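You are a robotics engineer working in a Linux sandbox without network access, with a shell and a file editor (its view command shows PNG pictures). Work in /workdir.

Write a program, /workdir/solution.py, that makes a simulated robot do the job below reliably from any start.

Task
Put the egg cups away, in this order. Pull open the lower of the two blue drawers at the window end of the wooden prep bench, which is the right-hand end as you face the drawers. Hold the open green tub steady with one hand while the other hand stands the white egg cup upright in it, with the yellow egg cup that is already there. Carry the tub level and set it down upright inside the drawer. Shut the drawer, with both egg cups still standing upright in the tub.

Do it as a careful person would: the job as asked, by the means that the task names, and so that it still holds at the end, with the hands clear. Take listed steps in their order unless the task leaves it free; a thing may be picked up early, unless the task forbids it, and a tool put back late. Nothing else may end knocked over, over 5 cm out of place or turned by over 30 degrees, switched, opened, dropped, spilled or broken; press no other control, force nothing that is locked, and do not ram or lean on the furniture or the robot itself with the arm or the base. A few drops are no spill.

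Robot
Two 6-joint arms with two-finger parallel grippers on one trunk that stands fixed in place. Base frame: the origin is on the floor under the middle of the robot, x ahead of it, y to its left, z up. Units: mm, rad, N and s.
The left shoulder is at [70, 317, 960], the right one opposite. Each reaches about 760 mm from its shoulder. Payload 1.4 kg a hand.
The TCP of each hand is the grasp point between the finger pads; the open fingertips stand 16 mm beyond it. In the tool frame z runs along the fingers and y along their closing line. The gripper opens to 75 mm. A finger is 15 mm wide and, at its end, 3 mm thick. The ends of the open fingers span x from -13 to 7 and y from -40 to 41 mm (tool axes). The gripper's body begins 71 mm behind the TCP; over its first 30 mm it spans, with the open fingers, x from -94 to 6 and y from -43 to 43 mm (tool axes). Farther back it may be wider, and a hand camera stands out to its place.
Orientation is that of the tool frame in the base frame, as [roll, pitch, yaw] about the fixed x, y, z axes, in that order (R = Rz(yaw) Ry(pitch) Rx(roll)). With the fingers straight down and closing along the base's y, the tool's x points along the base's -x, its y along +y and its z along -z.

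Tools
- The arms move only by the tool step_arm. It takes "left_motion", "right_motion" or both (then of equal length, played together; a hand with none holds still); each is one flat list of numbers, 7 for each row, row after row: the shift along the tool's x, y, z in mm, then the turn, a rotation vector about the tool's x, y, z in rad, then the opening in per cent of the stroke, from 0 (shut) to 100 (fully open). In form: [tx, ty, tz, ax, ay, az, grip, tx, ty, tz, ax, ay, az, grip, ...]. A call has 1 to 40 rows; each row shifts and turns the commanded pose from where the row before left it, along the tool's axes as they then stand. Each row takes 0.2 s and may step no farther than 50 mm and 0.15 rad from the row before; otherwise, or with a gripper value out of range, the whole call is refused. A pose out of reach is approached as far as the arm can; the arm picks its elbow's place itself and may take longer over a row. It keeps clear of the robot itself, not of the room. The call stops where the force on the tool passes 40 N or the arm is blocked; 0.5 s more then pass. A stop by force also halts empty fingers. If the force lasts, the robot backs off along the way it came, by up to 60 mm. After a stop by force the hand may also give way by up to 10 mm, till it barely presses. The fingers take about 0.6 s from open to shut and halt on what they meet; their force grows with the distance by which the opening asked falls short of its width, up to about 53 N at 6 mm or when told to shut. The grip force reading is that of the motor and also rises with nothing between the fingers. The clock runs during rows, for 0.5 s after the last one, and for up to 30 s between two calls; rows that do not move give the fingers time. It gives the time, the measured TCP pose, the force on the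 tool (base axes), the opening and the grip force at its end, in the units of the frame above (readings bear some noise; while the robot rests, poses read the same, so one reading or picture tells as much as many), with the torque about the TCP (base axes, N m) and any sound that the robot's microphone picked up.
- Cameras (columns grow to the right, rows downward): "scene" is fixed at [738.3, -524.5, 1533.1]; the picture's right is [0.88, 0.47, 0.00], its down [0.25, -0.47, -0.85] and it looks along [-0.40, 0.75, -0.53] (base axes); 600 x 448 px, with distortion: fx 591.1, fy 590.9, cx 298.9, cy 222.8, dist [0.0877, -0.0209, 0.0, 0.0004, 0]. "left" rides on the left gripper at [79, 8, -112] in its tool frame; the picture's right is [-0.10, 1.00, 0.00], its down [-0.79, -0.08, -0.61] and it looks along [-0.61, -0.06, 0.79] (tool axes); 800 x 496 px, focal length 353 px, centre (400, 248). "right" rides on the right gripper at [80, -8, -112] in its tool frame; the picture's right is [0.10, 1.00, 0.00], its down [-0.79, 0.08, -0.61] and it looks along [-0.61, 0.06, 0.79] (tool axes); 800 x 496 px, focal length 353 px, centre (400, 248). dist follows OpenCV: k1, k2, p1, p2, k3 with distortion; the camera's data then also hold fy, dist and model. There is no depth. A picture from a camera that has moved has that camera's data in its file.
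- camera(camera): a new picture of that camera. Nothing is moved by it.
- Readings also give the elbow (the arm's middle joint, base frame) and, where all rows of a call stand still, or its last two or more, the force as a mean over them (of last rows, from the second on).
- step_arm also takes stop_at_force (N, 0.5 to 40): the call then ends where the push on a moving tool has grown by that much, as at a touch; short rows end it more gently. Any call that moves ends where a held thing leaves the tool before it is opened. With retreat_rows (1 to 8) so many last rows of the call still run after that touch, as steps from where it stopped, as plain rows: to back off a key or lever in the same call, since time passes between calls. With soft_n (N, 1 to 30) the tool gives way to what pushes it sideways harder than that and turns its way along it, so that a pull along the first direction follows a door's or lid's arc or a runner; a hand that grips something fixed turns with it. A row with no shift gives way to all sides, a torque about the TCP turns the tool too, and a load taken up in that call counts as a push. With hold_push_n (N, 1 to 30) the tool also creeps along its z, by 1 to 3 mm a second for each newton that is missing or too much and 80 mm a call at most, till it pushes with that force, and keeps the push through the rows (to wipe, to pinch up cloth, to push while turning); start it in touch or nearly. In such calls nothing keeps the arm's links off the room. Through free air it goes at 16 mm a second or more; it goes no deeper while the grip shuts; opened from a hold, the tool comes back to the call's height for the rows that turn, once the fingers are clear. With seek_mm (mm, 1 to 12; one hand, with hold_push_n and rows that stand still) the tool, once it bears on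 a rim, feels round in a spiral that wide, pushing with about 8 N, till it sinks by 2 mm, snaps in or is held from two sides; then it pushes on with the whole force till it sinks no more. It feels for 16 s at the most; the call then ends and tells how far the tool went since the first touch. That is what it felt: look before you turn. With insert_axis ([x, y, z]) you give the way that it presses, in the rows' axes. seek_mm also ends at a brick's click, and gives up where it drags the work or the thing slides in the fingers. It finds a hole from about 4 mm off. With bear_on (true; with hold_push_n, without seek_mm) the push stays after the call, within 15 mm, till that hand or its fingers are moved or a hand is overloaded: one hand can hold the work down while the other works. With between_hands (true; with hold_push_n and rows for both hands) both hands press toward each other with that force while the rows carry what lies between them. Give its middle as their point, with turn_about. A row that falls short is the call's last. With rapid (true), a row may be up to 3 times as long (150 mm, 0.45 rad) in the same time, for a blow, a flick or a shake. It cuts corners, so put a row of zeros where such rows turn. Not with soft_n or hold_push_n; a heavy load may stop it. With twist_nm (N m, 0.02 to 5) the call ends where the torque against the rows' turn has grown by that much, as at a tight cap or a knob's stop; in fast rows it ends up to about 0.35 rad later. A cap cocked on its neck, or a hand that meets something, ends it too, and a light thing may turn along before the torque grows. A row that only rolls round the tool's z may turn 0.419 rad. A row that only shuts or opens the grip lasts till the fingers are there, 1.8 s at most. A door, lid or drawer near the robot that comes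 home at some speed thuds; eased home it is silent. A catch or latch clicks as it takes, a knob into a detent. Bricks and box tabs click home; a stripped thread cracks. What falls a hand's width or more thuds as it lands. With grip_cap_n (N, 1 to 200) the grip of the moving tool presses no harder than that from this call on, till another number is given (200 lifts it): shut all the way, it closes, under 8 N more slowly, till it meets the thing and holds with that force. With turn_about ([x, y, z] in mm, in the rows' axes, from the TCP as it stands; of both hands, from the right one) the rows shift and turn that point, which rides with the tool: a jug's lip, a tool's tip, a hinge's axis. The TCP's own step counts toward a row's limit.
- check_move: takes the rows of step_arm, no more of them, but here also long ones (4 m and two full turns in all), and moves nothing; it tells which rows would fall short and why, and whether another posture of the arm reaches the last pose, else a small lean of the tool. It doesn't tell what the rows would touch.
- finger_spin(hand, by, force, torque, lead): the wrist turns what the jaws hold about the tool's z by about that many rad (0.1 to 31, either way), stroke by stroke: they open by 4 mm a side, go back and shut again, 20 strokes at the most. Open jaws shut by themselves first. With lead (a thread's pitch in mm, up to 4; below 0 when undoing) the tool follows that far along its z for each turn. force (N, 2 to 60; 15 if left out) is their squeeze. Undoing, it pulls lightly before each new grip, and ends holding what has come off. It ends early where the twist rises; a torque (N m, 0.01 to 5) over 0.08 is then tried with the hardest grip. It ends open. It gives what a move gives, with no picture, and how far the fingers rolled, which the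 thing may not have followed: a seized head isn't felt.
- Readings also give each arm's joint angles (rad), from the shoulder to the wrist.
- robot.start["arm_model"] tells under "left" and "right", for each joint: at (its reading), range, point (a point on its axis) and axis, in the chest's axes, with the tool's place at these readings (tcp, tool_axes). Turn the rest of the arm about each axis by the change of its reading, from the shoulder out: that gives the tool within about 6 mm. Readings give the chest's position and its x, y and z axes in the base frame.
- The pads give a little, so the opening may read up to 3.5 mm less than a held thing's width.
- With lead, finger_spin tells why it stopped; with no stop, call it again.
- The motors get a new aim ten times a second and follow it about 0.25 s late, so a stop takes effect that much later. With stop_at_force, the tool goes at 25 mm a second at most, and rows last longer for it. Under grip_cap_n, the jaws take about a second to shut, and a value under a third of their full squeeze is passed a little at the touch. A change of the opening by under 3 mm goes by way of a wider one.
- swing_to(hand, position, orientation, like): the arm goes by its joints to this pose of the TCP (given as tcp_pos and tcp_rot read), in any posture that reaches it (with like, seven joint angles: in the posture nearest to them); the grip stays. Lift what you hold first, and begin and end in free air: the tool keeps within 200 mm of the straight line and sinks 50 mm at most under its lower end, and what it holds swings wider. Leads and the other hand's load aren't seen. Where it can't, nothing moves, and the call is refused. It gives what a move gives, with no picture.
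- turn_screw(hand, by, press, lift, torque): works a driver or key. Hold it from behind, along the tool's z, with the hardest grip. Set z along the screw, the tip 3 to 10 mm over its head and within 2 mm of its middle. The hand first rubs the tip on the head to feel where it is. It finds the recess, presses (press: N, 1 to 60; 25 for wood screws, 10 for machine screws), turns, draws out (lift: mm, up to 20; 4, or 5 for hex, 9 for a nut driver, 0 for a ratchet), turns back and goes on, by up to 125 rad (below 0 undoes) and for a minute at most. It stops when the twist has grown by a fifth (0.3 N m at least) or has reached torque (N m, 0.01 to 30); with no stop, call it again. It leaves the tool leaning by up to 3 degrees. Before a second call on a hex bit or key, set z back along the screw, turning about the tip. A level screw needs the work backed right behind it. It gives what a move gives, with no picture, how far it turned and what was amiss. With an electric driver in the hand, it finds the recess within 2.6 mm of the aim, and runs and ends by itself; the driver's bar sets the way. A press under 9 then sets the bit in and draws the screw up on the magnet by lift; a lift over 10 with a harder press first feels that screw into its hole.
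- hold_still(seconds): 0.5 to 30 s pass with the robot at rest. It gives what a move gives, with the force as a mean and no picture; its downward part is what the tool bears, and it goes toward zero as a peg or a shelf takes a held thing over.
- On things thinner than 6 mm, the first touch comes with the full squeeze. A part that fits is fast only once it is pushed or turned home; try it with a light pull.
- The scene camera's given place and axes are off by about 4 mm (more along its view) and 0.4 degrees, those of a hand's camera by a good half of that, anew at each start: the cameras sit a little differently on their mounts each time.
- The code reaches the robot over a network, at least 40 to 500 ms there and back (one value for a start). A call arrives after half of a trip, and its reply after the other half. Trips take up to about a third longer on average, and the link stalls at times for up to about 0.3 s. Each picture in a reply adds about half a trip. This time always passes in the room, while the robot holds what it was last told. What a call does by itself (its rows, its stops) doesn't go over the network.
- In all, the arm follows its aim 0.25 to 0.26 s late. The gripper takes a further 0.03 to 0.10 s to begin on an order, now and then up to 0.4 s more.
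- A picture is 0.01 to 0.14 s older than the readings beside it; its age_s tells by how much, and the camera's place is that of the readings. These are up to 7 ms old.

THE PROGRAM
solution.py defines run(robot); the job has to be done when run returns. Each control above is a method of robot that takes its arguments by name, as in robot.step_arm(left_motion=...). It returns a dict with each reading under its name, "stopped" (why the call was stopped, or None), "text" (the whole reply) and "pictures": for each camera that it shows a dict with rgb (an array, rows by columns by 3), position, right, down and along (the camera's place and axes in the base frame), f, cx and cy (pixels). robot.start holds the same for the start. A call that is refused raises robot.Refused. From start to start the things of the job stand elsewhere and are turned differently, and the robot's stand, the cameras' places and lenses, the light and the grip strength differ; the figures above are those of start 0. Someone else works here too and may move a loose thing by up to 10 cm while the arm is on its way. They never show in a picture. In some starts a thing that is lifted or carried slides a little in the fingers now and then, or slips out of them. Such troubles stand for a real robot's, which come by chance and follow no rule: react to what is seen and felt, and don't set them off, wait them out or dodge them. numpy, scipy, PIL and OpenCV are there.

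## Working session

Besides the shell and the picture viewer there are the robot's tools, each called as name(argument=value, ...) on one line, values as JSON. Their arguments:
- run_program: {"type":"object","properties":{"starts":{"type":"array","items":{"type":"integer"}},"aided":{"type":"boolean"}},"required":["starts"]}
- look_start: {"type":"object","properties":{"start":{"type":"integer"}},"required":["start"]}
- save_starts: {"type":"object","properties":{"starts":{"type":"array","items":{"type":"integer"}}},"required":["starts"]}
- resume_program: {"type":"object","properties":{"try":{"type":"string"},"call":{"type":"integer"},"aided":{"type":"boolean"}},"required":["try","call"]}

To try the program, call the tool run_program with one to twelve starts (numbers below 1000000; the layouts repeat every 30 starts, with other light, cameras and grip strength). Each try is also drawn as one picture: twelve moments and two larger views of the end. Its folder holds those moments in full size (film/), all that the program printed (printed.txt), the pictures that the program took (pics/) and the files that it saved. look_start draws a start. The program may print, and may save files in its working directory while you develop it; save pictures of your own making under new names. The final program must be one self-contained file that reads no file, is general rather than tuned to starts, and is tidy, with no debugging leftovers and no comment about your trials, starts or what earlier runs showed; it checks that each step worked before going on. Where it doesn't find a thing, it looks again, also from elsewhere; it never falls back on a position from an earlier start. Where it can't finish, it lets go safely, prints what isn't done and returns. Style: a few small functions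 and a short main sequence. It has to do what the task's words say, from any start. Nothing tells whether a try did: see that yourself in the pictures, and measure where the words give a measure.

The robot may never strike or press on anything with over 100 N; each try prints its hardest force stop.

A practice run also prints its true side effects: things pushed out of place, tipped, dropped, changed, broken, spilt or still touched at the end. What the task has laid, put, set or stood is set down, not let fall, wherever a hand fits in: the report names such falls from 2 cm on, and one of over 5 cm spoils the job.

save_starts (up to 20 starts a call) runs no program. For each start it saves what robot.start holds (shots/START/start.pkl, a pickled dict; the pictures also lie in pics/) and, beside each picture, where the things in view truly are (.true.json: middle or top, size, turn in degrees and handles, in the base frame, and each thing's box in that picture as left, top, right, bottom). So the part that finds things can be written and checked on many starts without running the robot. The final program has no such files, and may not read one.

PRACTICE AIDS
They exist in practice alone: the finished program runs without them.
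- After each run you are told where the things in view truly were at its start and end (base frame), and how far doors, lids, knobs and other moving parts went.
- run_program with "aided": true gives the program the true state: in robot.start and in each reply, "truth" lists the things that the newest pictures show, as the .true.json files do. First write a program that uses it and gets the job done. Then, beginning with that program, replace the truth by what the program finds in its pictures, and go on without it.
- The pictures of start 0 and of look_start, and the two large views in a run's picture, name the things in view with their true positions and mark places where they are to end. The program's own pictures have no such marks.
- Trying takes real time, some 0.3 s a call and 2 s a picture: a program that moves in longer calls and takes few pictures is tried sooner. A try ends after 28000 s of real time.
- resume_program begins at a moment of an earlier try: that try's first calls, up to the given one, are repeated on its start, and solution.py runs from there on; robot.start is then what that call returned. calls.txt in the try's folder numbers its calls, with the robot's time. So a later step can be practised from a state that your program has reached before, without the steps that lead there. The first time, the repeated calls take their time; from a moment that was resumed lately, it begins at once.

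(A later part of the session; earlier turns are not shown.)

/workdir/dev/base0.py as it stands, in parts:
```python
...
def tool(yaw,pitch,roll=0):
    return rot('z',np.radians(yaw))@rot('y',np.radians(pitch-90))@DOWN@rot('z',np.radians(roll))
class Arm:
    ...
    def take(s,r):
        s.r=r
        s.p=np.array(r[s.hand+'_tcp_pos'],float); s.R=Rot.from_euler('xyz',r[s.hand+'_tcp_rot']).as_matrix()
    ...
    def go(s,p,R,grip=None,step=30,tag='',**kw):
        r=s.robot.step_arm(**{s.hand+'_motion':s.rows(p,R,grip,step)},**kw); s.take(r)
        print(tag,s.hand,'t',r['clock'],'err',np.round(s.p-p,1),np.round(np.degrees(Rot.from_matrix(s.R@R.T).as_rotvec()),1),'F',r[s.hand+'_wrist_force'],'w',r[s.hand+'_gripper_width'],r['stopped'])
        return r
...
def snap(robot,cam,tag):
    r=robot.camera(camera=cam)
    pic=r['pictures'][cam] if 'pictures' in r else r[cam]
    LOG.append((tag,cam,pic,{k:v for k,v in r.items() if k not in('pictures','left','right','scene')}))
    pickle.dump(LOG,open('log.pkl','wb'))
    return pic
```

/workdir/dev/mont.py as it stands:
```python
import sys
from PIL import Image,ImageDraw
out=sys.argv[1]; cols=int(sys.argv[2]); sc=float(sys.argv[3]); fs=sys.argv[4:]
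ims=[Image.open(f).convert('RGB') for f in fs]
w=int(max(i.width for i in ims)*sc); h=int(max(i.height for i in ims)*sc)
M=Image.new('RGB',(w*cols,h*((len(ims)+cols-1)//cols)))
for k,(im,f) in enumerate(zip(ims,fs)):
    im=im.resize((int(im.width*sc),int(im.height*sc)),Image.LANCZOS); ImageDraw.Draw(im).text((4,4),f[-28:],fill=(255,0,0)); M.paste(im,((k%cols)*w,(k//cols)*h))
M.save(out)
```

View /workdir/dev/m.png

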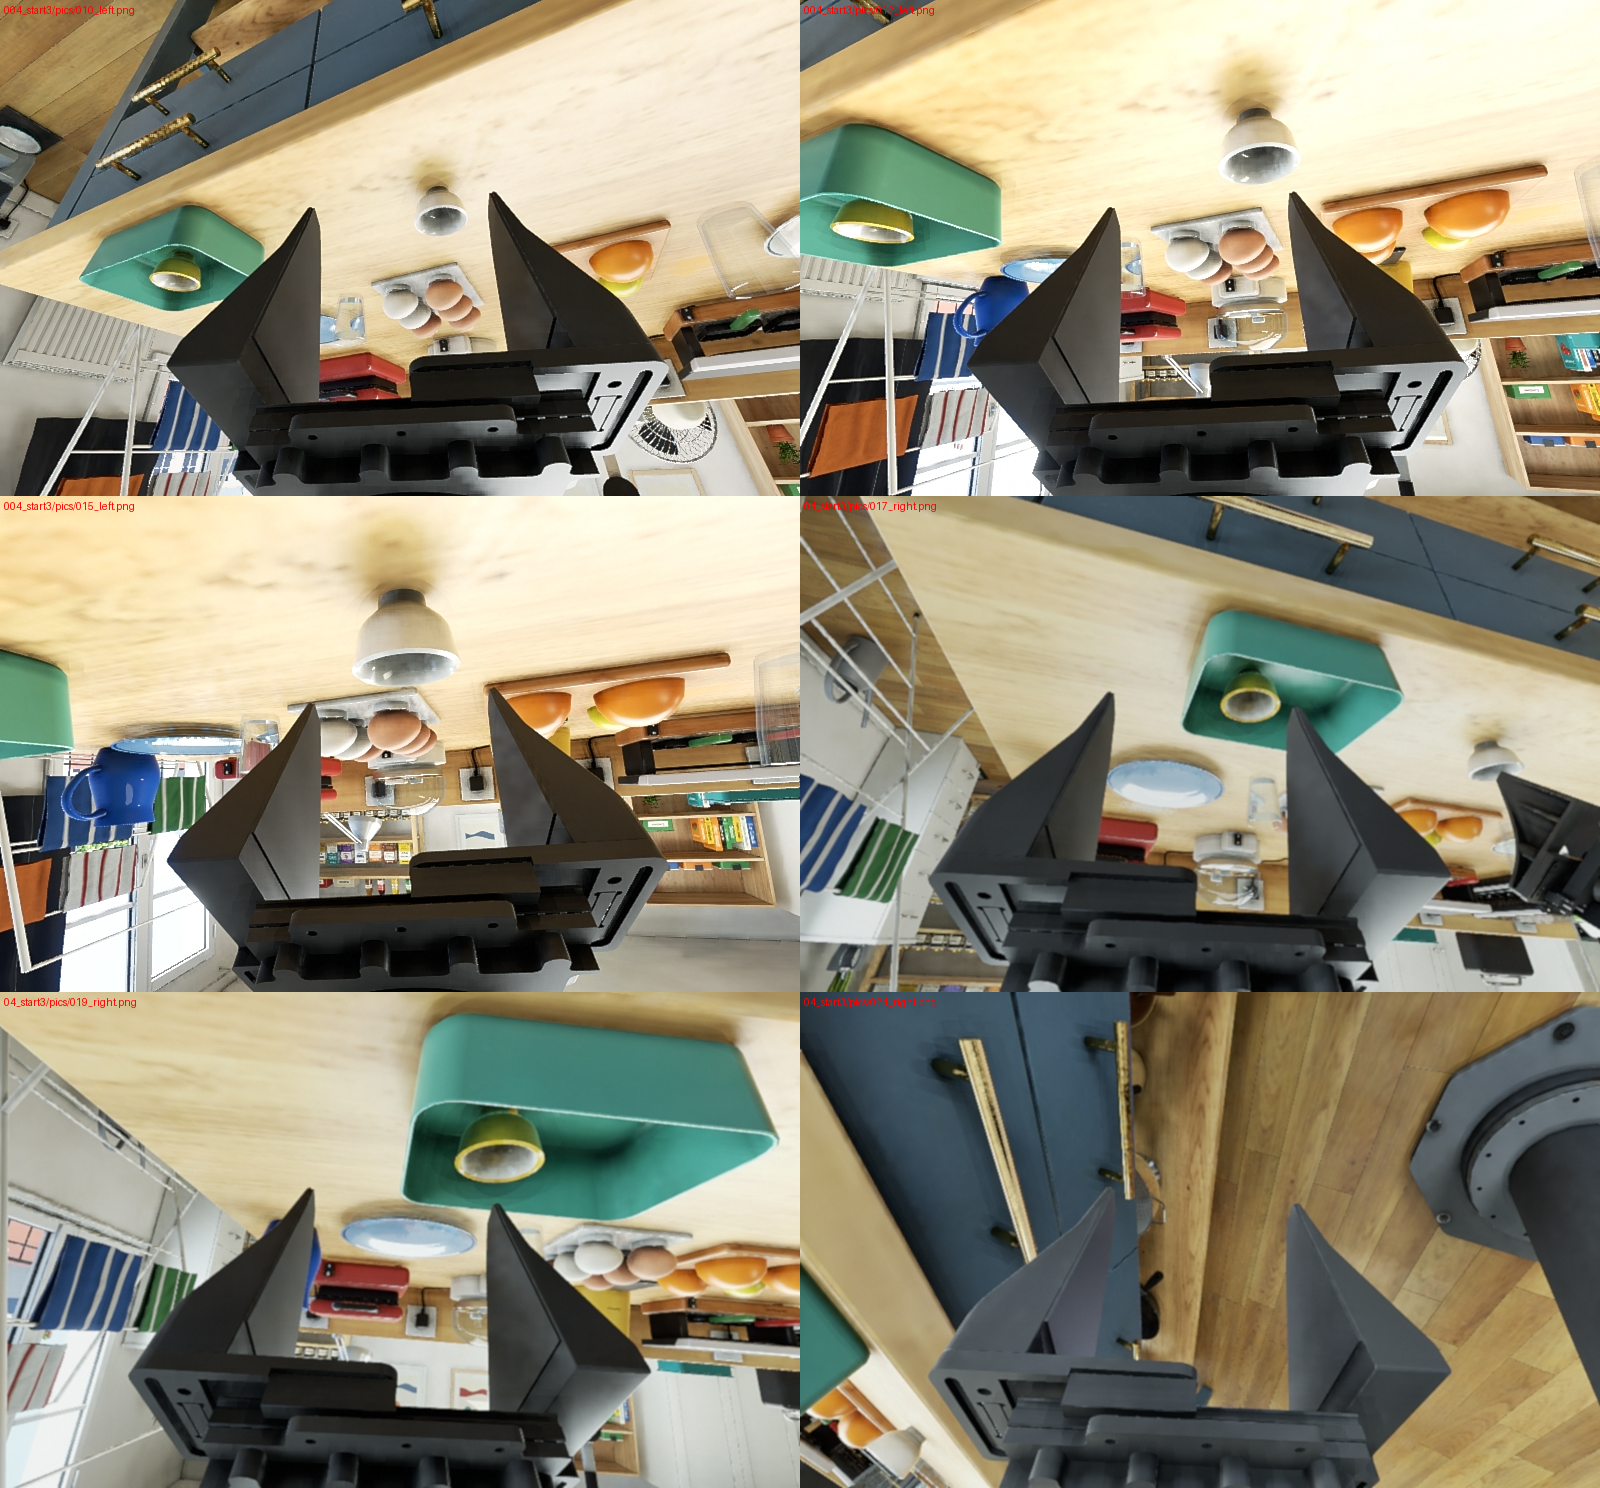

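```bash
cd /workdir; python3 - <<'E'
import pickle,os,numpy as np
from scipy.spatial.transform import Rotation as Rot
for s in sorted(int(x) for x in os.listdir('shots'))[:12]:
    d=pickle.load(open(f'shots/{s}/start.pkl','rb'))
    P=d.get('pictures',d)
    o=[]
    for h in('left','right'):
        p=P[h]; R=Rot.from_euler('xyz',d[h+'_tcp_rot']).as_matrix()
        o.append((p['f'],p['cx'],p['cy'],p.get('dist'),np.round(R.T@(p['position']-d[h+'_tcp_pos']),1).tolist(),np.round(R.T@p['along'],3).tolist()))
    print(s,o,P['scene']['dist'])
E
python3 - <<'E'
from PIL import Image
p='/workdir/runs/004_start3/pics/'
a=Image.open(p+'015_left.png').crop((330,70,480,210)).resize((750,700),Image.BICUBIC)
b=Image.open(p+'019_right.png').crop((390,10,800,240)).resize((1230,690),Image.BICUBIC)
M=Image.new('RGB',(1980,700)); M.paste(a,(0,0)); M.paste(b,(750,0)); M.save('/workdir/dev/m.png')
E
```

```text
0 [(353.3, 400.0, 248.0, None, [78.9, 8.3, -111.9], [-0.608, -0.06, 0.792]), (353.3, 400.0, 248.0, None, [80.1, -7.5, -112.1], [-0.609, 0.06, 0.791])] [ 0.0877 -0.0209  0.      0.0004  0.    ]
1 [(353.3, 400.0, 248.0, None, [79.6, 8.6, -111.6], [-0.609, -0.059, 0.791]), (353.3, 400.0, 248.0, None, [80.1, -7.6, -112.2], [-0.609, 0.06, 0.791])] [ 0.0877 -0.0209  0.      0.0004  0.    ]
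2 [(353.3, 400.0, 248.0, None, [80.0, 7.2, -111.6], [-0.61, -0.06, 0.79]), (353.3, 400.0, 248.0, None, [79.2, -8.3, -112.2], [-0.61, 0.06, 0.79])] [ 0.0877 -0.0209  0.      0.0004  0.    ]
3 [(353.3, 400.0, 248.0, None, [78.6, 7.4, -111.7], [-0.608, -0.061, 0.792]), (353.3, 400.0, 248.0, None, [79.3, -7.6, -112.1], [-0.609, 0.059, 0.791])] [ 0.0877 -0.0209  0.      0.0004  0.    ]
4 [(353.3, 400.0, 248.0, None, [80.6, 7.8, -111.4], [-0.61, -0.06, 0.79]), (353.3, 400.0, 248.0, None, [79.9, -8.4, -112.2], [-0.609, 0.06, 0.791])] [ 0.0877 -0.0209  0.      0.0004  0.    ]
5 [(353.3, 400.0, 248.0, None, [80.5, 8.1, -111.6], [-0.609, -0.059, 0.791]), (353.3, 400.0, 248.0, None, [79.6, -8.2, -112.1], [-0.608, 0.061, 0.791])] [ 0.0877 -0.0209  0.      0.0004  0.    ]
6 [(353.3, 400.0, 248.0, None, [79.7, 8.7, -111.9], [-0.61, -0.06, 0.79]), (353.3, 400.0, 248.0, None, [80.0, -7.7, -112.4], [-0.609, 0.058, 0.791])] [ 0.0877 -0.0209  0.      0.0004  0.    ]
7 [(353.3, 400.0, 248.0, None, [79.4, 8.4, -111.9], [-0.609, -0.058, 0.791]), (353.3, 400.0, 248.0, None, [79.7, -7.6, -112.4], [-0.608, 0.06, 0.792])] [ 0.0877 -0.0209  0.      0.0004  0.    ]
8 [(353.3, 400.0, 248.0, None, [80.1, 8.7, -111.9], [-0.611, -0.06, 0.789]), (353.3, 400.0, 248.0, None, [80.1, -8.5, -112.0], [-0.612, 0.061, 0.789])] [ 0.0877 -0.0209  0.      0.0004  0.    ]
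9 [(353.3, 400.0, 248.0, None, [78.9, 7.3, -111.8], [-0.608, -0.061, 0.791]), (353.3, 400.0, 248.0, None, [79.1, -7.4, -112.3], [-0.609, 0.059, 0.791])] [ 0.0877 -0.0209  0.      0.0004  0.    ]
10 [(353.3, 400.0, 248.0, None, [79.1, 8.0, -111.6], [-0.61, -0.058, 0.791]), (353.3, 400.0, 248.0, None, [79.6, -7.2, -112.4], [-0.609, 0.061, 0.791])] [ 0.0877 -0.0209  0.      0.0004  0.    ]
11 [(353.3, 400.0, 248.0, None, [80.5, 7.2, -111.6], [-0.61, -0.058, 0.79]), (353.3, 400.0, 248.0, None, [79.6, -8.6, -112.2], [-0.61, 0.059, 0.79])] [ 0.0877 -0.0209  0.      0.0004  0.    ]
```

View /workdir/dev/m.png

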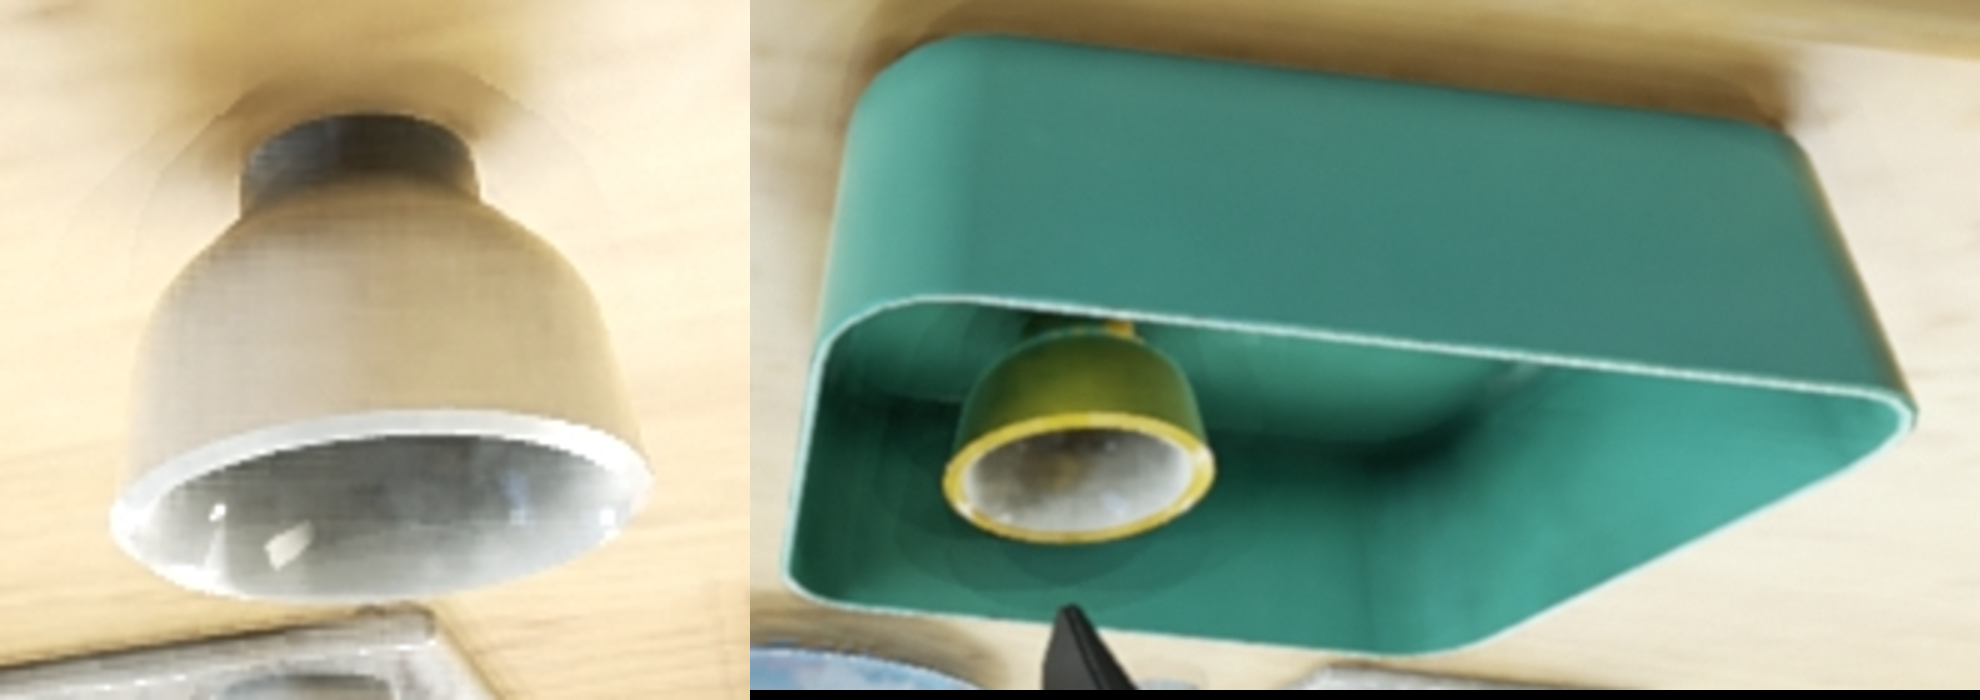

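```bash
cd /workdir; cat > dev/v0.py <<'E'
import numpy as np, cv2, pickle, json
from scipy.spatial.transform import Rotation as Rot
from scipy.optimize import least_squares
class View:
    def __init__(s,pic):
        s.K=np.array([[pic['f'],0,pic['cx']],[0,pic.get('fy',pic['f']),pic['cy']],[0,0,1.]])
        rgb=np.ascontiguousarray(pic['rgb'])
        if pic.get('dist') is not None: rgb=cv2.undistort(rgb,s.K,np.array(pic['dist'],float))
        s.rgb=rgb; s.p=np.array(pic['position'],float); s.A=np.array([pic['right'],pic['down'],pic['along']],float)
    def project(s,P):
        c=(np.asarray(P)-s.p)@s.A.T@s.K.T
        return c[...,:2]/np.maximum(c[...,2:],1)
    def ray(s,uv):
        uv=np.asarray(uv,float)
        return np.concatenate([uv,np.ones(uv.shape[:-1]+(1,))],-1)@np.linalg.inv(s.K).T@s.A
    def at(s,uv,z):
        r=s.ray(uv); return s.p+r*((z-s.p[2])/r[...,2:])
def rrect(a,b,r,z,n=7):
    out=[]
    for k,(sx,sy) in enumerate([(1,1),(-1,1),(-1,-1),(1,-1)]):
        t=np.linspace(0,np.pi/2,n)+k*np.pi/2
        out.append(np.c_[sx*(a-r)+r*np.cos(t),sy*(b-r)+r*np.sin(t),np.full(n,z)])
    return np.vstack(out)
def green(rgb):
    f=cv2.GaussianBlur(rgb,(0,0),.7).astype(np.float32); R,G,B=f[...,0],f[...,1],f[...,2]
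    return ((G-R)>0.1*G+4)&(G-B>-0.02*G)&(G-B<1.2*(G-R))
def hull_dist(uv,pts):
    h=uv[cv2.convexHull(uv.astype(np.float32),returnPoints=False)[:,0]]
    e=np.roll(h,-1,0)-h; n=np.c_[e[:,1],-e[:,0]]; n/=np.linalg.norm(n,axis=1,keepdims=True)+1e-9
    return (pts@n.T-(h*n).sum(1)).max(1)
def outline(v,near):
    m=green(v.rgb).astype(np.uint8); m=cv2.morphologyEx(m,cv2.MORPH_CLOSE,np.ones((3,3)))
    n,lab,st,ce=cv2.connectedComponentsWithStats(m)
    k=1+np.argmax(st[1:,4]/(1+(np.linalg.norm(ce[1:]-near,axis=1)/100)**2))
    c=max(cv2.findContours((lab==k).astype(np.uint8),cv2.RETR_EXTERNAL,cv2.CHAIN_APPROX_NONE)[0],key=len)[:,0]
    dark=cv2.erode(v.rgb.max(2),np.ones((1,1))); ng=(m==0)&(v.rgb[...,0].astype(int)-v.rgb[...,2]>8)&(v.rgb.max(2)>70)
    ok=cv2.dilate(ng.astype(np.uint8),np.ones((7,7)))[c[:,1],c[:,0]]>0
    H,W=m.shape; ok&=(c[:,0]>2)&(c[:,0]<W-3)&(c[:,1]>2)&(c[:,1]<H-3)
    return c[ok].astype(float)
def tubpts(sh): return np.vstack([rrect(85,60,sh[0],55),rrect(85-sh[1],60-sh[1],sh[2],0)])
E
cat > dev/t1.py <<'E'
import sys; sys.path.insert(0,'dev')
from v0 import *
L=pickle.load(open('runs/004_start3/log.pkl','rb'))
T=np.array([620,-80,880.]); R0=Rot.from_euler('z',90,degrees=True).as_matrix()
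vs=[(t,View(p),r) for t,c,p,r in L if t in('l1','l2','r1','r2','s1')]
cs=[outline(v,v.project(T)) for t,v,r in vs]
def res(x):
    o=[]
    for i,((t,v,r),c) in enumerate(zip(vs,cs)):
        y=x[3+6*i:9+6*i]
        P=tubpts(x[:3])@(Rot.from_rotvec(y[3:]).as_matrix()@R0).T+T+y[:3]
        o+=[hull_dist(v.project(P),c)+.5,y[:3]/30,y[3:]/.1]
    return np.concatenate(o)
x=np.r_[18,3,15,np.zeros(6*len(vs))]
for fs in(10,2,.7): x=least_squares(res,x,loss='cauchy',f_scale=fs,x_scale=np.r_[1,1,1,np.tile([1,1,1,.01,.01,.01],len(vs))]).x
print(x[:3]); ims=[]
for i,((t,v,r),c) in enumerate(zip(vs,cs)):
    y=x[3+6*i:9+6*i]; R=Rot.from_rotvec(y[3:]).as_matrix()
    P=tubpts(x[:3])@(R@R0).T+T+y[:3]
    h='left' if t[0]=='l' else 'right'
    tcp=np.array(r[h+'_tcp_pos']); true=R.T@(tcp-T-y[:3])+T
    print(t,y[:3].round(1),np.degrees(y[3:]).round(1),'tcp true-read',(true-tcp).round(1),np.median(abs(hull_dist(v.project(P),c)+.5)))
    im=v.rgb.copy()
    for ring in(P[:28],P[28:]): cv2.polylines(im,[np.int32(v.project(ring)*16)],True,(255,0,0),1,cv2.LINE_AA,4)
    for p in c[::3]: im[int(p[1]),int(p[0])]=(0,0,255)
    cv2.imwrite(f'dev/o{i}.png',im[:330,:,::-1])
E
python3 dev/t1.py; python3 dev/mont.py dev/m.png 2 1 dev/o[0-3].png
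```

```text
[11.92372896  3.60268901 18.38093772]Traceback (most recent call last):
  File "/workdir/dev/t1.py", line 21, in <module>
    tcp=np.array(r[h+'_tcp_pos']); true=R.T@(tcp-T-y[:3])+T
                 ~^^^^^^^^^^^^^^
KeyError: 'left_tcp_pos'
Traceback (most recent call last):
  File "/workdir/dev/mont.py", line 4, in <module>
    ims=[Image.open(f).convert('RGB') for f in fs]
         ~~~~~~~~~~^^^
FileNotFoundError: [Errno 2] No such file or directory: 'dev/o[0-3].png'
```

View /workdir/dev/m.png

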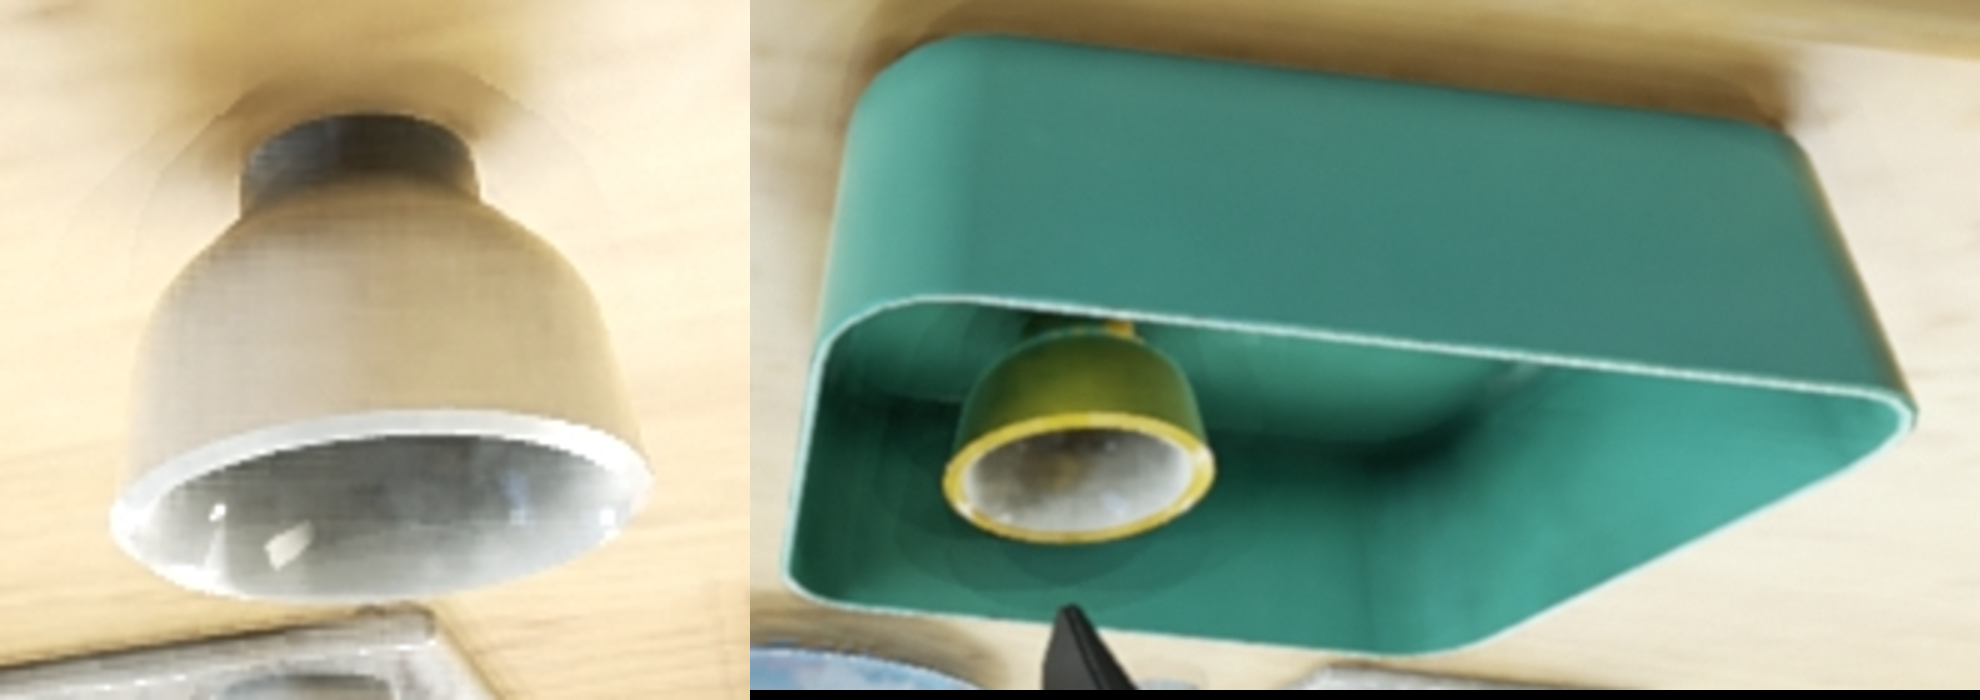

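```bash
cd /workdir; python3 - <<'E'
import re
s=open('dev/t1.py').read()
s=s.replace("tcp=np.array(r[h+'_tcp_pos']);","tcp=v.p+v.A.T@np.array([0,-5,137.]);")
open('dev/t1.py','w').write(s)
E
python3 dev/t1.py && python3 dev/mont.py dev/m.png 2 0.9 dev/o[0-3].png
```

```text
[11.92372896  3.60268901 18.38093772]
l1 [ 11.9 -17.8 -12.9] [ 0.5  0.8 -0.7] tcp true-read [-18.4  17.7   8.1] 0.30116518129099745
l2 [ 12.7 -16.8  -7.6] [ 0.   0.4 -0.6] tcp true-read [-17.   16.3   7.1] 0.3265261243623172
r1 [  2.7   9.  -10. ] [2.3 2.9 1.8] tcp true-read [-14.6   1.9   7.7] 0.3050349732008679
r2 [ 3.   3.3 -6.6] [1.  3.2 1.5] tcp true-read [-11.5   0.1   5. ] 0.3866579661325886
s1 [ 20.  -28.7 -40.6] [0.8 1.1 0.1] tcp true-read [-35.4  42.   22.9] 0.2854574435868855
```

View /workdir/dev/m.png

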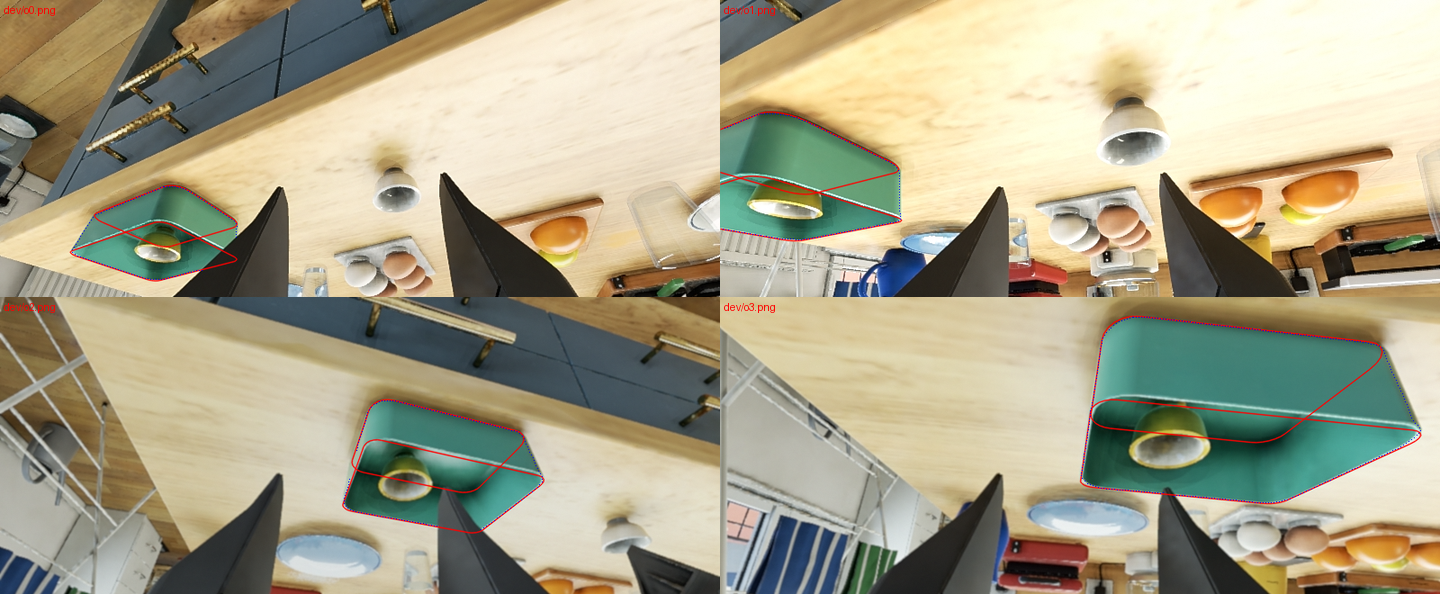

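```bash
cd /workdir; cat >> dev/v0.py <<'E'
from scipy.ndimage import map_coordinates
def normals(uv):
    t=np.roll(uv,-1,0)-np.roll(uv,1,0); n=np.c_[t[:,1],-t[:,0]]; n/=np.linalg.norm(n,axis=1,keepdims=True)+1e-9
    return n*np.sign(((uv-uv.mean(0))*n).sum())
def ring(a,b,r,z,n=120):
    p=rrect(a,b,r,z); p=np.vstack([p,p[:1]]); s=np.r_[0,np.cumsum(np.linalg.norm(np.diff(p,axis=0),axis=1))]
    t=np.linspace(0,s[-1],n,endpoint=False)
    return np.c_[np.interp(t,s,p[:,0]),np.interp(t,s,p[:,1]),np.full(n,z)]
def edges(img,uv,n,reach):
    s=np.arange(-reach-1,reach+1.01,.5)
    pts=uv[:,None]+n[:,None]*s[None,:,None]
    pr=map_coordinates(img,[pts[...,1],pts[...,0]],order=1,cval=np.nan)
    g=np.nan_to_num(pr[:,4:]-pr[:,:-4]); k=g.argmax(1); i=np.arange(len(k))
    w=np.clip(g-0.7*g[i,k][:,None],0,None)*(abs(np.arange(g.shape[1])-k[:,None])<=3)
    off=(w*s[2:-2]).sum(1)/(w.sum(1)+1e-9)
    return uv+n*off[:,None],g[i,k]
E
cat > dev/t2.py <<'E'
exec(open('dev/t1.py').read().split('print(x[:3])')[0])
sh=np.array([83.,58,14,3,16]); ys=x[3:].reshape(-1,6)[:4]; vs=vs[:4]
def mod(sh,y):
    R=Rot.from_rotvec(y[3:]).as_matrix()@R0
    return [r@R.T+T+y[:3] for r in(ring(sh[0],sh[1],sh[2],55),ring(85-sh[3],60-sh[3],sh[4],0))]
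for reach in(8,5,3,2,2):
    obs=[]
    for (t,v,r),y in zip(vs,ys):
        img=np.log(v.rgb[...,0]+20.); o=[]
        top,bot=[v.project(m) for m in mod(sh,y)]
        for uv,vis in((top,np.ones(120,bool)),(bot,(hull_dist(np.vstack([top,bot]),bot)>-.3))):
            n=normals(uv); q,g=edges(img,uv,n,reach); ok=vis&(g>.15); o.append((q,n,ok))
        obs.append(o)
    def res(x):
        o=[]
        for i,(t,v,r) in enumerate(vs):
            y=x[3+6*i:9+6*i]
            for m,(q,n,ok) in zip(mod(np.r_[83,58,x[:3]],y),obs[i]): o.append(((v.project(m)-q)*n).sum(1)[ok])
        return np.concatenate(o)
    x=least_squares(res,np.r_[sh[2:],ys.ravel()],loss='cauchy',f_scale=.5,x_scale='jac').x; sh[2:]=x[:3]; ys=x[3:].reshape(-1,6)
    print(sh.round(1),np.median(abs(res(x))))
for i,((t,v,r),y) in enumerate(zip(vs,ys)):
    R=Rot.from_rotvec(y[3:]).as_matrix(); tcp=v.p+v.A.T@np.array([0,-5,137.]); true=R.T@(tcp-T-y[:3])+T
    print(t,y[:3].round(1),np.degrees(y[3:]).round(1),'tcp true-read',(true-tcp).round(1))
    im=v.rgb.copy()
    def line(P,c=(255,0,0),cl=False): cv2.polylines(im,[np.int32(v.project((np.array(P,float)-T)@R.T+T+y[:3])*16)],cl,c,1,cv2.LINE_AA,4)
    for m in mod(sh,y): cv2.polylines(im,[np.int32(v.project(m)*16)],True,(255,0,0),1,cv2.LINE_AA,4)
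    for z in(638,772): line([[542,-101-85,z],[542,-101+85,z]]); line([[542,-101-64,z],[577,-101-64,z]]); line([[542,-101+64,z],[577,-101+64,z]])
    line([[540,300,880],[540,-400,880],[900,-400,880]],(0,0,255))
    line([[577,116,552],[577,116,820]],(255,255,0)); line([[577,-318,686],[577,300,686]],(255,255,0))
    t_=np.linspace(0,6.28,40); line(np.c_[673+26*np.cos(t_),224+26*np.sin(t_),917+0*t_]); line(np.c_[635+26*np.cos(t_),-105+26*np.sin(t_),921+0*t_])
    cv2.imwrite(f'dev/o{i}.png',im[:330,:,::-1])
pickle.dump((ys,),open('dev/ys.pkl','wb'))
E
python3 dev/t2.py && python3 dev/mont.py dev/m.png 2 1 dev/o[0-3].png
```

```text
[83.  58.  16.9  7.3 13.8] 0.15703217384845536
[83.  58.  17.4  7.5 14.5] 0.13852867300550978
[83.  58.  17.5  7.4 14.9] 0.14015950748949896
[83.  58.  17.5  7.4 14.3] 0.135513918773185
[83.  58.  17.6  7.4 15.2] 0.13420102600931566
l1 [ 4.2 -5.1 -7.9] [ 0.2  0.5 -0.2] tcp true-read [-6.6  5.3  5.5]
l2 [ 7.9 -6.  -5.5] [ 0.3 -0.1  0.2] tcp true-read [-6.9  6.6  4.1]
r1 [-3.1  6.1 -6.6] [1.2 2.3 0.9] tcp true-read [-5.3 -0.5  4. ]
r2 [-0.7  2.7 -5.9] [0.9 2.2 1.1] tcp true-read [-5.2  0.1  5.3]
```

View /workdir/dev/m.png

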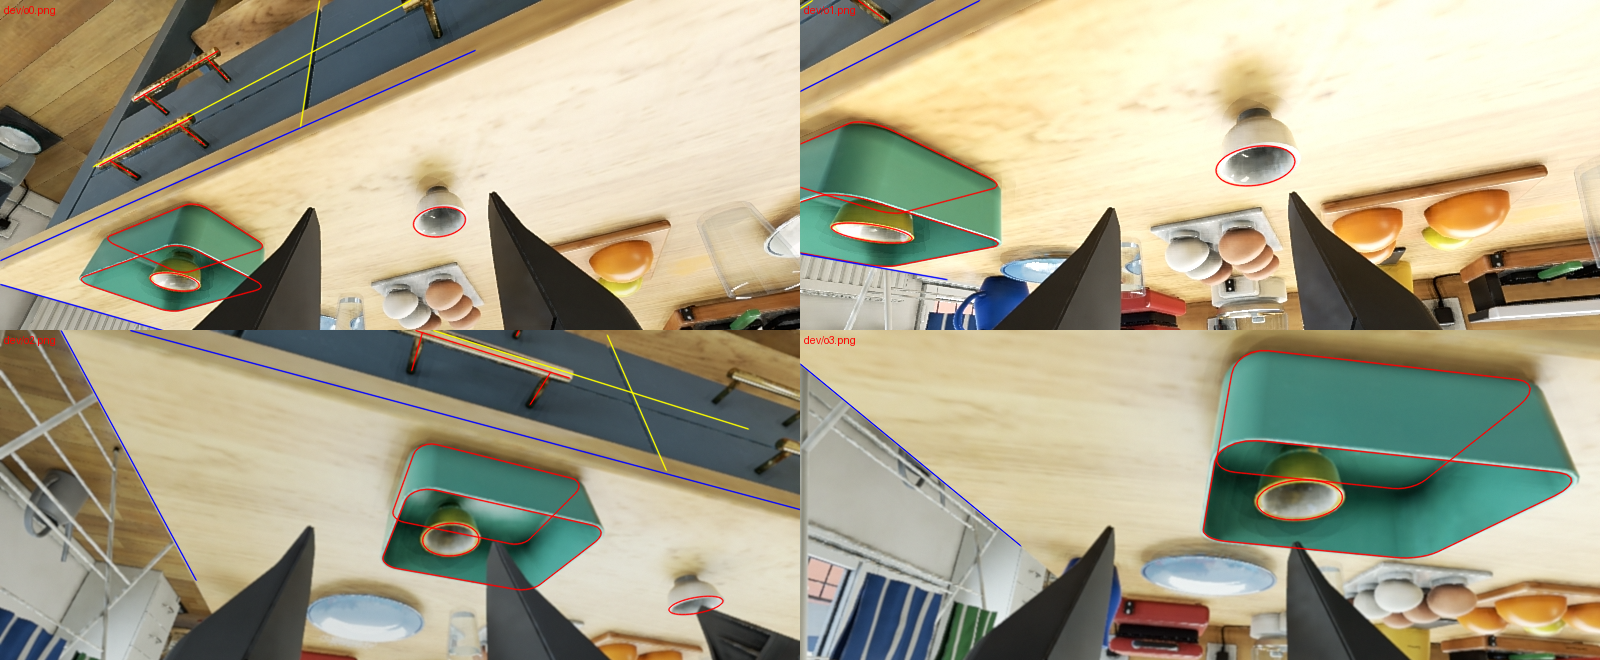

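```bash
cd /workdir; cat > dev/t3.py <<'E'
import sys; sys.path.insert(0,'dev')
from v0 import *
for i,s in enumerate([1,27,14,9]):
    d=pickle.load(open(f'shots/{s}/start.pkl','rb')); v=View(d.get('pictures',d)['scene']); im=cv2.resize(v.rgb,None,fx=1.3,fy=1.3)
    def line(P,c=(255,0,0),cl=True): cv2.polylines(im,[np.int32((v.project(np.array(P,float))+.5)*1.3*16)],cl,c,1,cv2.LINE_AA,4)
    for z in(893,843): line([[120,420,z],[120,-420,z],[-120,-420,z],[-120,420,z]])
    t=np.linspace(0,6.28,30)
    line(np.c_[75*np.cos(t),75*np.sin(t),600+0*t],(0,255,0))
    for h in('left','right'):
        R=Rot.from_euler('xyz',d[h+'_tcp_rot']).as_matrix(); p=np.array(d[h+'_tcp_pos'])
        line(p+np.array([[80,0,-112],[100,0,-112],[80,0,-92],[60,0,-112],[80,0,-132]])[1:]@R.T,(255,255,0))
    cv2.imwrite(f'dev/o{i}.png',im[:,:,::-1])
E
python3 dev/t3.py && python3 dev/mont.py dev/m.png 2 1 dev/o[0-3].png
```

```text
(no output)
```

View /workdir/dev/m.png

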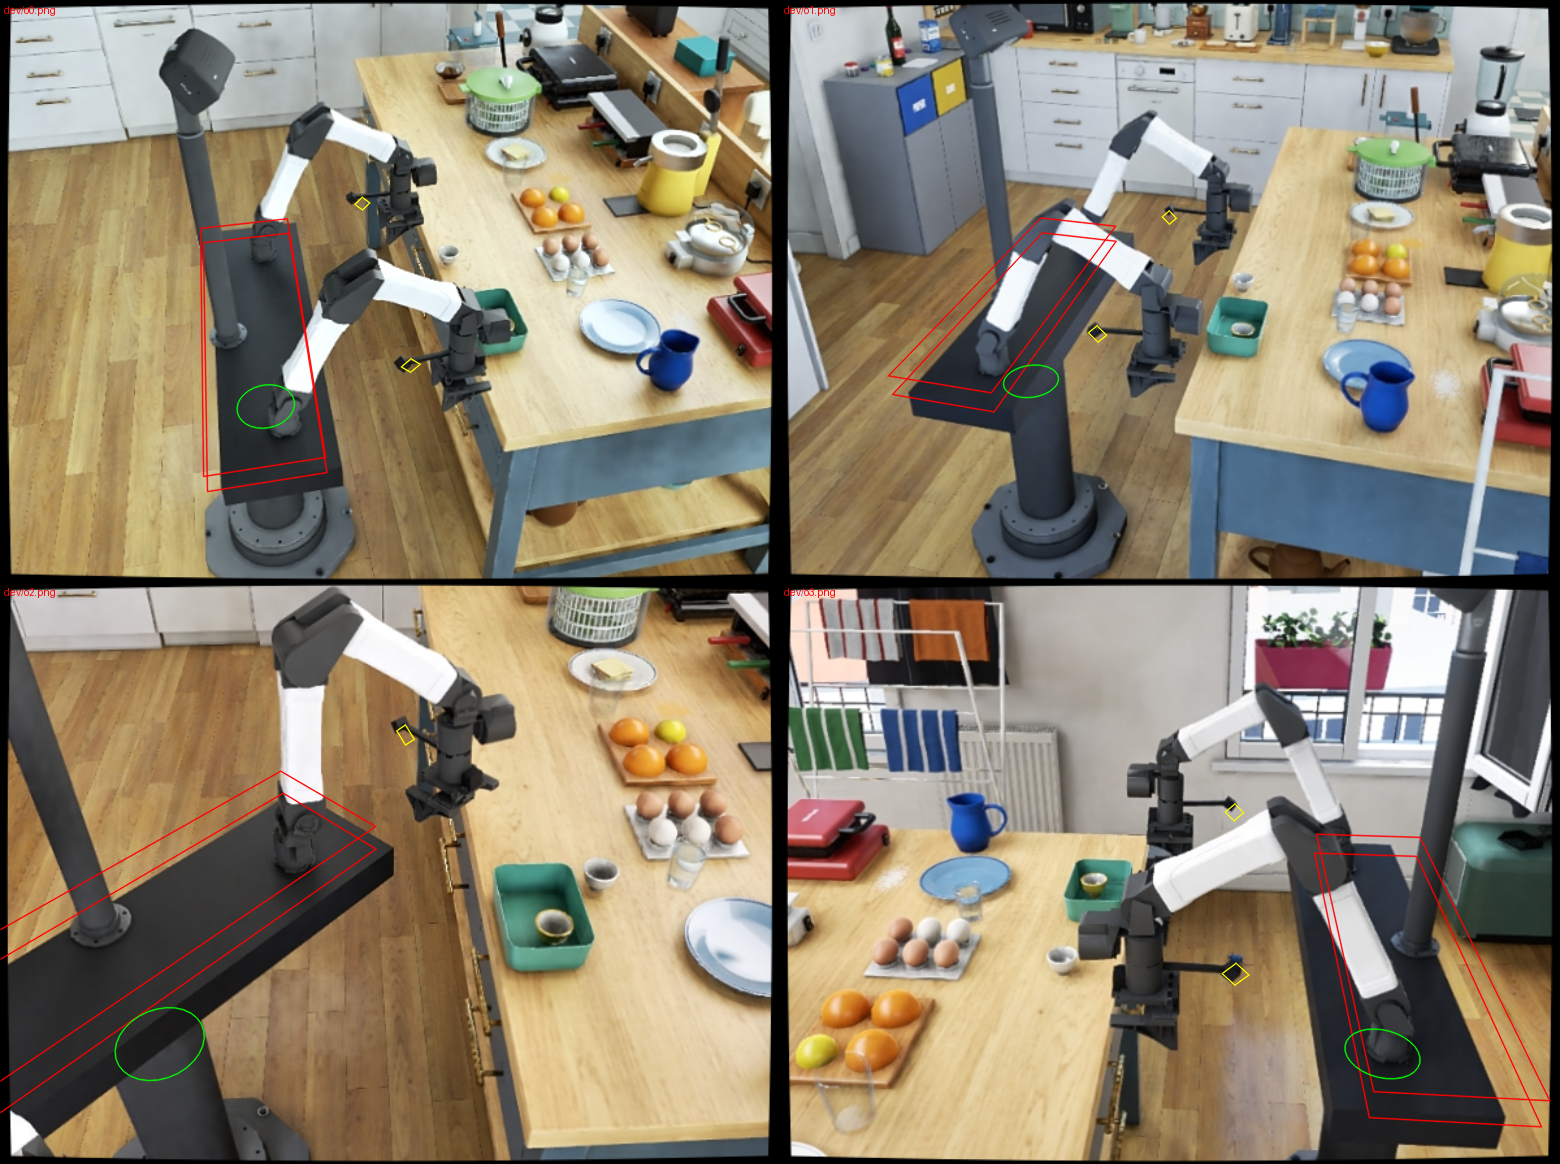

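```bash
cd /workdir; cat > dev/t3.py <<'E'
import sys; sys.path.insert(0,'dev')
from v0 import *
V={}
for s in [1,27,14,9]:
    d=pickle.load(open(f'shots/{s}/start.pkl','rb')); V[s]=View(d.get('pictures',d)['scene'])
def tri(obs):
    return least_squares(lambda p:np.concatenate([V[s].project(p*[1,m,1])-(np.array(uv)/1.3-.5) for s,uv,m in obs]),[100.,-400,850]).x.round()
print(tri([(1,(341,470),1),(27,(228,410),1),(14,(393,270),-1)]))
print(tri([(1,(341,490),1),(27,(229,430),1),(14,(393,293),-1)]))
print(tri([(1,(220,490),1),(27,(129,396),1)]))
E
python3 dev/t3.py
cat > dev/e2.py <<'E'
def run(robot):
    A=Arm(robot,'right')
    A.go([380,-200,1000],tool(0,70))
    A.go([380,-150,800],tool(0,65,-90))
    A.go([380,-150,700],tool(0,65,-90))
    for y in(-150,-50):
      for pitch in(60,70,80,90,100):
        o=[]
        for x in(300,260,230,200,170,140):
            R=tool(0,pitch,-90)
            m=list(A.R.T@(np.array([x,y,638])-A.p))+list(Rot.from_matrix(A.R.T@R).as_rotvec())+[50]
            t=robot.check_move(right_motion=[float(a) for a in m])['text']
            o.append('ok' if 'short' not in t else 'NO')
            if 'short' in t: o.append(t[30:150]); break
        print(y,pitch,o)
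E
cat dev/base0.py dev/e2.py > solution.py
```

```text
[ 153. -425.  853.]
[ 150. -428.  796.]
[ -95. -404.  825.]
```

run_program(starts=[3])

```text
start 3: the program ran to its end; ended at 9 s after 33 calls; force stops 0; side effects: none; picture: runs/005_start3/film.png
truly, at the start (base frame, mm): fourth lower bench drawer from the left middle [762.0, -101.0, 619.0], slid to 0.0 (shut 0.0, open 405.0); egg cup middle [673.0, 224.0, 898.0], turned 132.0 degrees; laundry pod tub middle [620.0, -80.0, 907.0], turned 90.0 degrees; pod tub top [620.0, -80.0, 884.0], turned 90.0 degrees; egg cup middle [635.0, -105.0, 902.0], turned 90.0 degrees; third upper bench drawer from the left middle [763.0, 333.0, 754.0], slid to 0.0 (shut 0.0, open 405.0); fourth upper bench drawer from the left middle [763.0, -101.0, 754.0], slid to 0.0 (shut 0.0, open 405.0)
truly, at the end (base frame, mm): fourth lower bench drawer from the left middle [762.0, -101.0, 619.0], slid to 0.0 (shut 0.0, open 405.0); egg cup middle [673.0, 224.0, 898.0], turned 132.0 degrees; laundry pod tub middle [620.0, -80.0, 907.0], turned 90.0 degrees; pod tub top [620.0, -80.0, 884.0], turned 90.0 degrees; egg cup middle [635.0, -105.0, 902.0], turned 90.0 degrees; third upper bench drawer from the left middle [763.0, 333.0, 754.0], slid to 0.0 (shut 0.0, open 405.0); fourth upper bench drawer from the left middle [763.0, -101.0, 754.0], slid to 0.0 (shut 0.0, open 405.0)
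truly, parts that move: fourth lower bench drawer from the left slides from 0 (shut) to 405 (open) mm: 0 at the start, 0 to 0 on the way, 0 at the end; third upper bench drawer from the left slides from 0 (shut) to 405 (open) mm: 0 at the start, 0 to 0 on the way, 0 at the end; fourth upper bench drawer from the left slides from 0 (shut) to 405 (open) mm: 0 at the start, 0 to 0 on the way, 0 at the end
 right t 2.0 err [-0.2  0.  -4.7] [0.2 0.7 0.2] F [-1.9, -1.8, -2.9] w 75.1 None
 right t 5.4 err [ 3.9 -0.5  8.9] [ 0.5 -0.8 -0.6] F [-0.3, -0.1, 1.2] w 75.1 None
 right t 6.8 err [-2.1 -2.3 -1.9] [-0.4 -0.1  0.3] F [-2.3, -3.4, 4.1] w 75.1 None
-150 60 ['NO', "ow 1 (row 1: the arm would meet the robot's body; short by 11.0 mm and 0.017 rad; no clear posture reaches the last pose"]
-150 70 ['ok', 'NO', "ow 1 (row 1: the arm would meet the robot's body; short by 20.0 mm and 0.017 rad; no clear posture reaches the last pose"]
-150 80 ['ok', 'ok', 'NO', "ow 1 (row 1: the arm would meet the robot's body; short by 16.0 mm and 0.035 rad; no clear posture reaches the last pose"]
-150 90 ['ok', 'ok', 'ok', 'NO', "ow 1 (row 1: the arm would meet the robot's body; short by 13.0 mm and 0.035 rad; no clear posture reaches the last pose"]
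-150 100 ['ok', 'ok', 'ok', 'ok', 'NO', "ow 1 (row 1: the arm would meet the robot's body; short by 11.0 mm and 0.035 rad; no clear posture reaches the last pose"]
-50 60 ['NO', "ow 1 (row 1: the arm would meet the robot's body; short by 6.0 mm and 0.0 rad; no clear posture reaches the last pose fr"]
-50 70 ['ok', 'NO', "ow 1 (row 1: the arm would meet the robot's body; short by 19.0 mm and 0.017 rad; no clear posture reaches the last pose"]
-50 80 ['ok', 'ok', 'NO', "ow 1 (row 1: the arm would meet the robot's body; short by 20.0 mm and 0.035 rad; no clear posture reaches the last pose"]
-50 90 ['ok', 'ok', 'ok', 'NO', "ow 1 (row 1: the arm would meet the robot's body; short by 19.0 mm and 0.035 rad; no clear posture reaches the last pose"]
-50 100 ['ok', 'ok', 'ok', 'ok', 'NO', "ow 1 (row 1: the arm would meet the robot's body; short by 19.0 mm and 0.052 rad; no clear posture reaches the last pose"]
```

```bash
cd /workdir; cat >> dev/base0.py <<'E'
def path(arm,poses,grip,step=15,**kw):
    rows=[]; p0,R0=arm.p,arm.R
    for p,R in poses:
        rows+=arm.rows(p,R,grip,step); arm.p,arm.R=np.array(p,float),R
    r=arm.robot.step_arm(**{arm.hand+'_motion':rows},**kw); arm.take(r); h=arm.hand
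    print('path',h,'t',r['clock'],'err',np.round(arm.p-p,1),np.round(np.degrees(Rot.from_matrix(arm.R@R.T).as_rotvec()),1),'F',r[h+'_wrist_force'],'T',r[h+'_wrist_torque'],'w',r[h+'_gripper_width'],r[h+'_grasp_force'],r['stopped'],[l for l in r['text'].split('\n') if 'sound' in l.lower() or 'short' in l],[t['now'] for t in r.get('truth',[]) if 'fourth lower' in t['name']])
    arm.p,arm.R=np.array(p,float),R
    return r
E
cat > dev/e2.py <<'E'
def run(robot):
    A=Arm(robot,'right'); L=Arm(robot,'left')
    A.go([380,-200,1000],tool(0,70))
    A.go([350,-120,820],tool(0,65,-90)); snap(robot,'right','B')
    H=np.array([542+3,-101,638-5.]); R=tool(0,50,-90)
    A.go(H-130*R[:,2],R,60); A.go(H-130*R[:,2],R); snap(robot,'right','C130')
    A.go(H-60*R[:,2],R,50); A.go(H-60*R[:,2],R); snap(robot,'right','C60')
    A.go(H-25*R[:,2],R); A.go(H-25*R[:,2],R); snap(robot,'right','C25')
    A.go(H,R,step=10); A.go(H,R); snap(robot,'right','C0')
    path(A,[(H,R)],0); snap(robot,'right','G')
    for d,th in((10,50),(30,50),(80,50),(130,55),(180,65),(230,75),(280,85),(310,92)):
        path(A,[(H-[d,0,0],tool(0,th,-90))],0,step=10); snap(robot,'right','P%d'%d) if d in(130,310) else 0
    snap(robot,'scene','open')
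    R=A.R; path(A,[(A.p,R)],50); path(A,[(A.p+[0,0,100],R)],50)
    A.go([330,-150,900],tool(0,90,-60)); snap(robot,'right','in1')
    A.go([350,-200,950],tool(10,85,0),100); snap(robot,'right','in2')
    A.go([400,-200,850],tool(10,70,0),100); snap(robot,'right','in3')
    L.go([380,100,950],tool(-30,85)); snap(robot,'left','in4')
E
cat dev/base0.py dev/e2.py > solution.py
```

```text
(no output)
```

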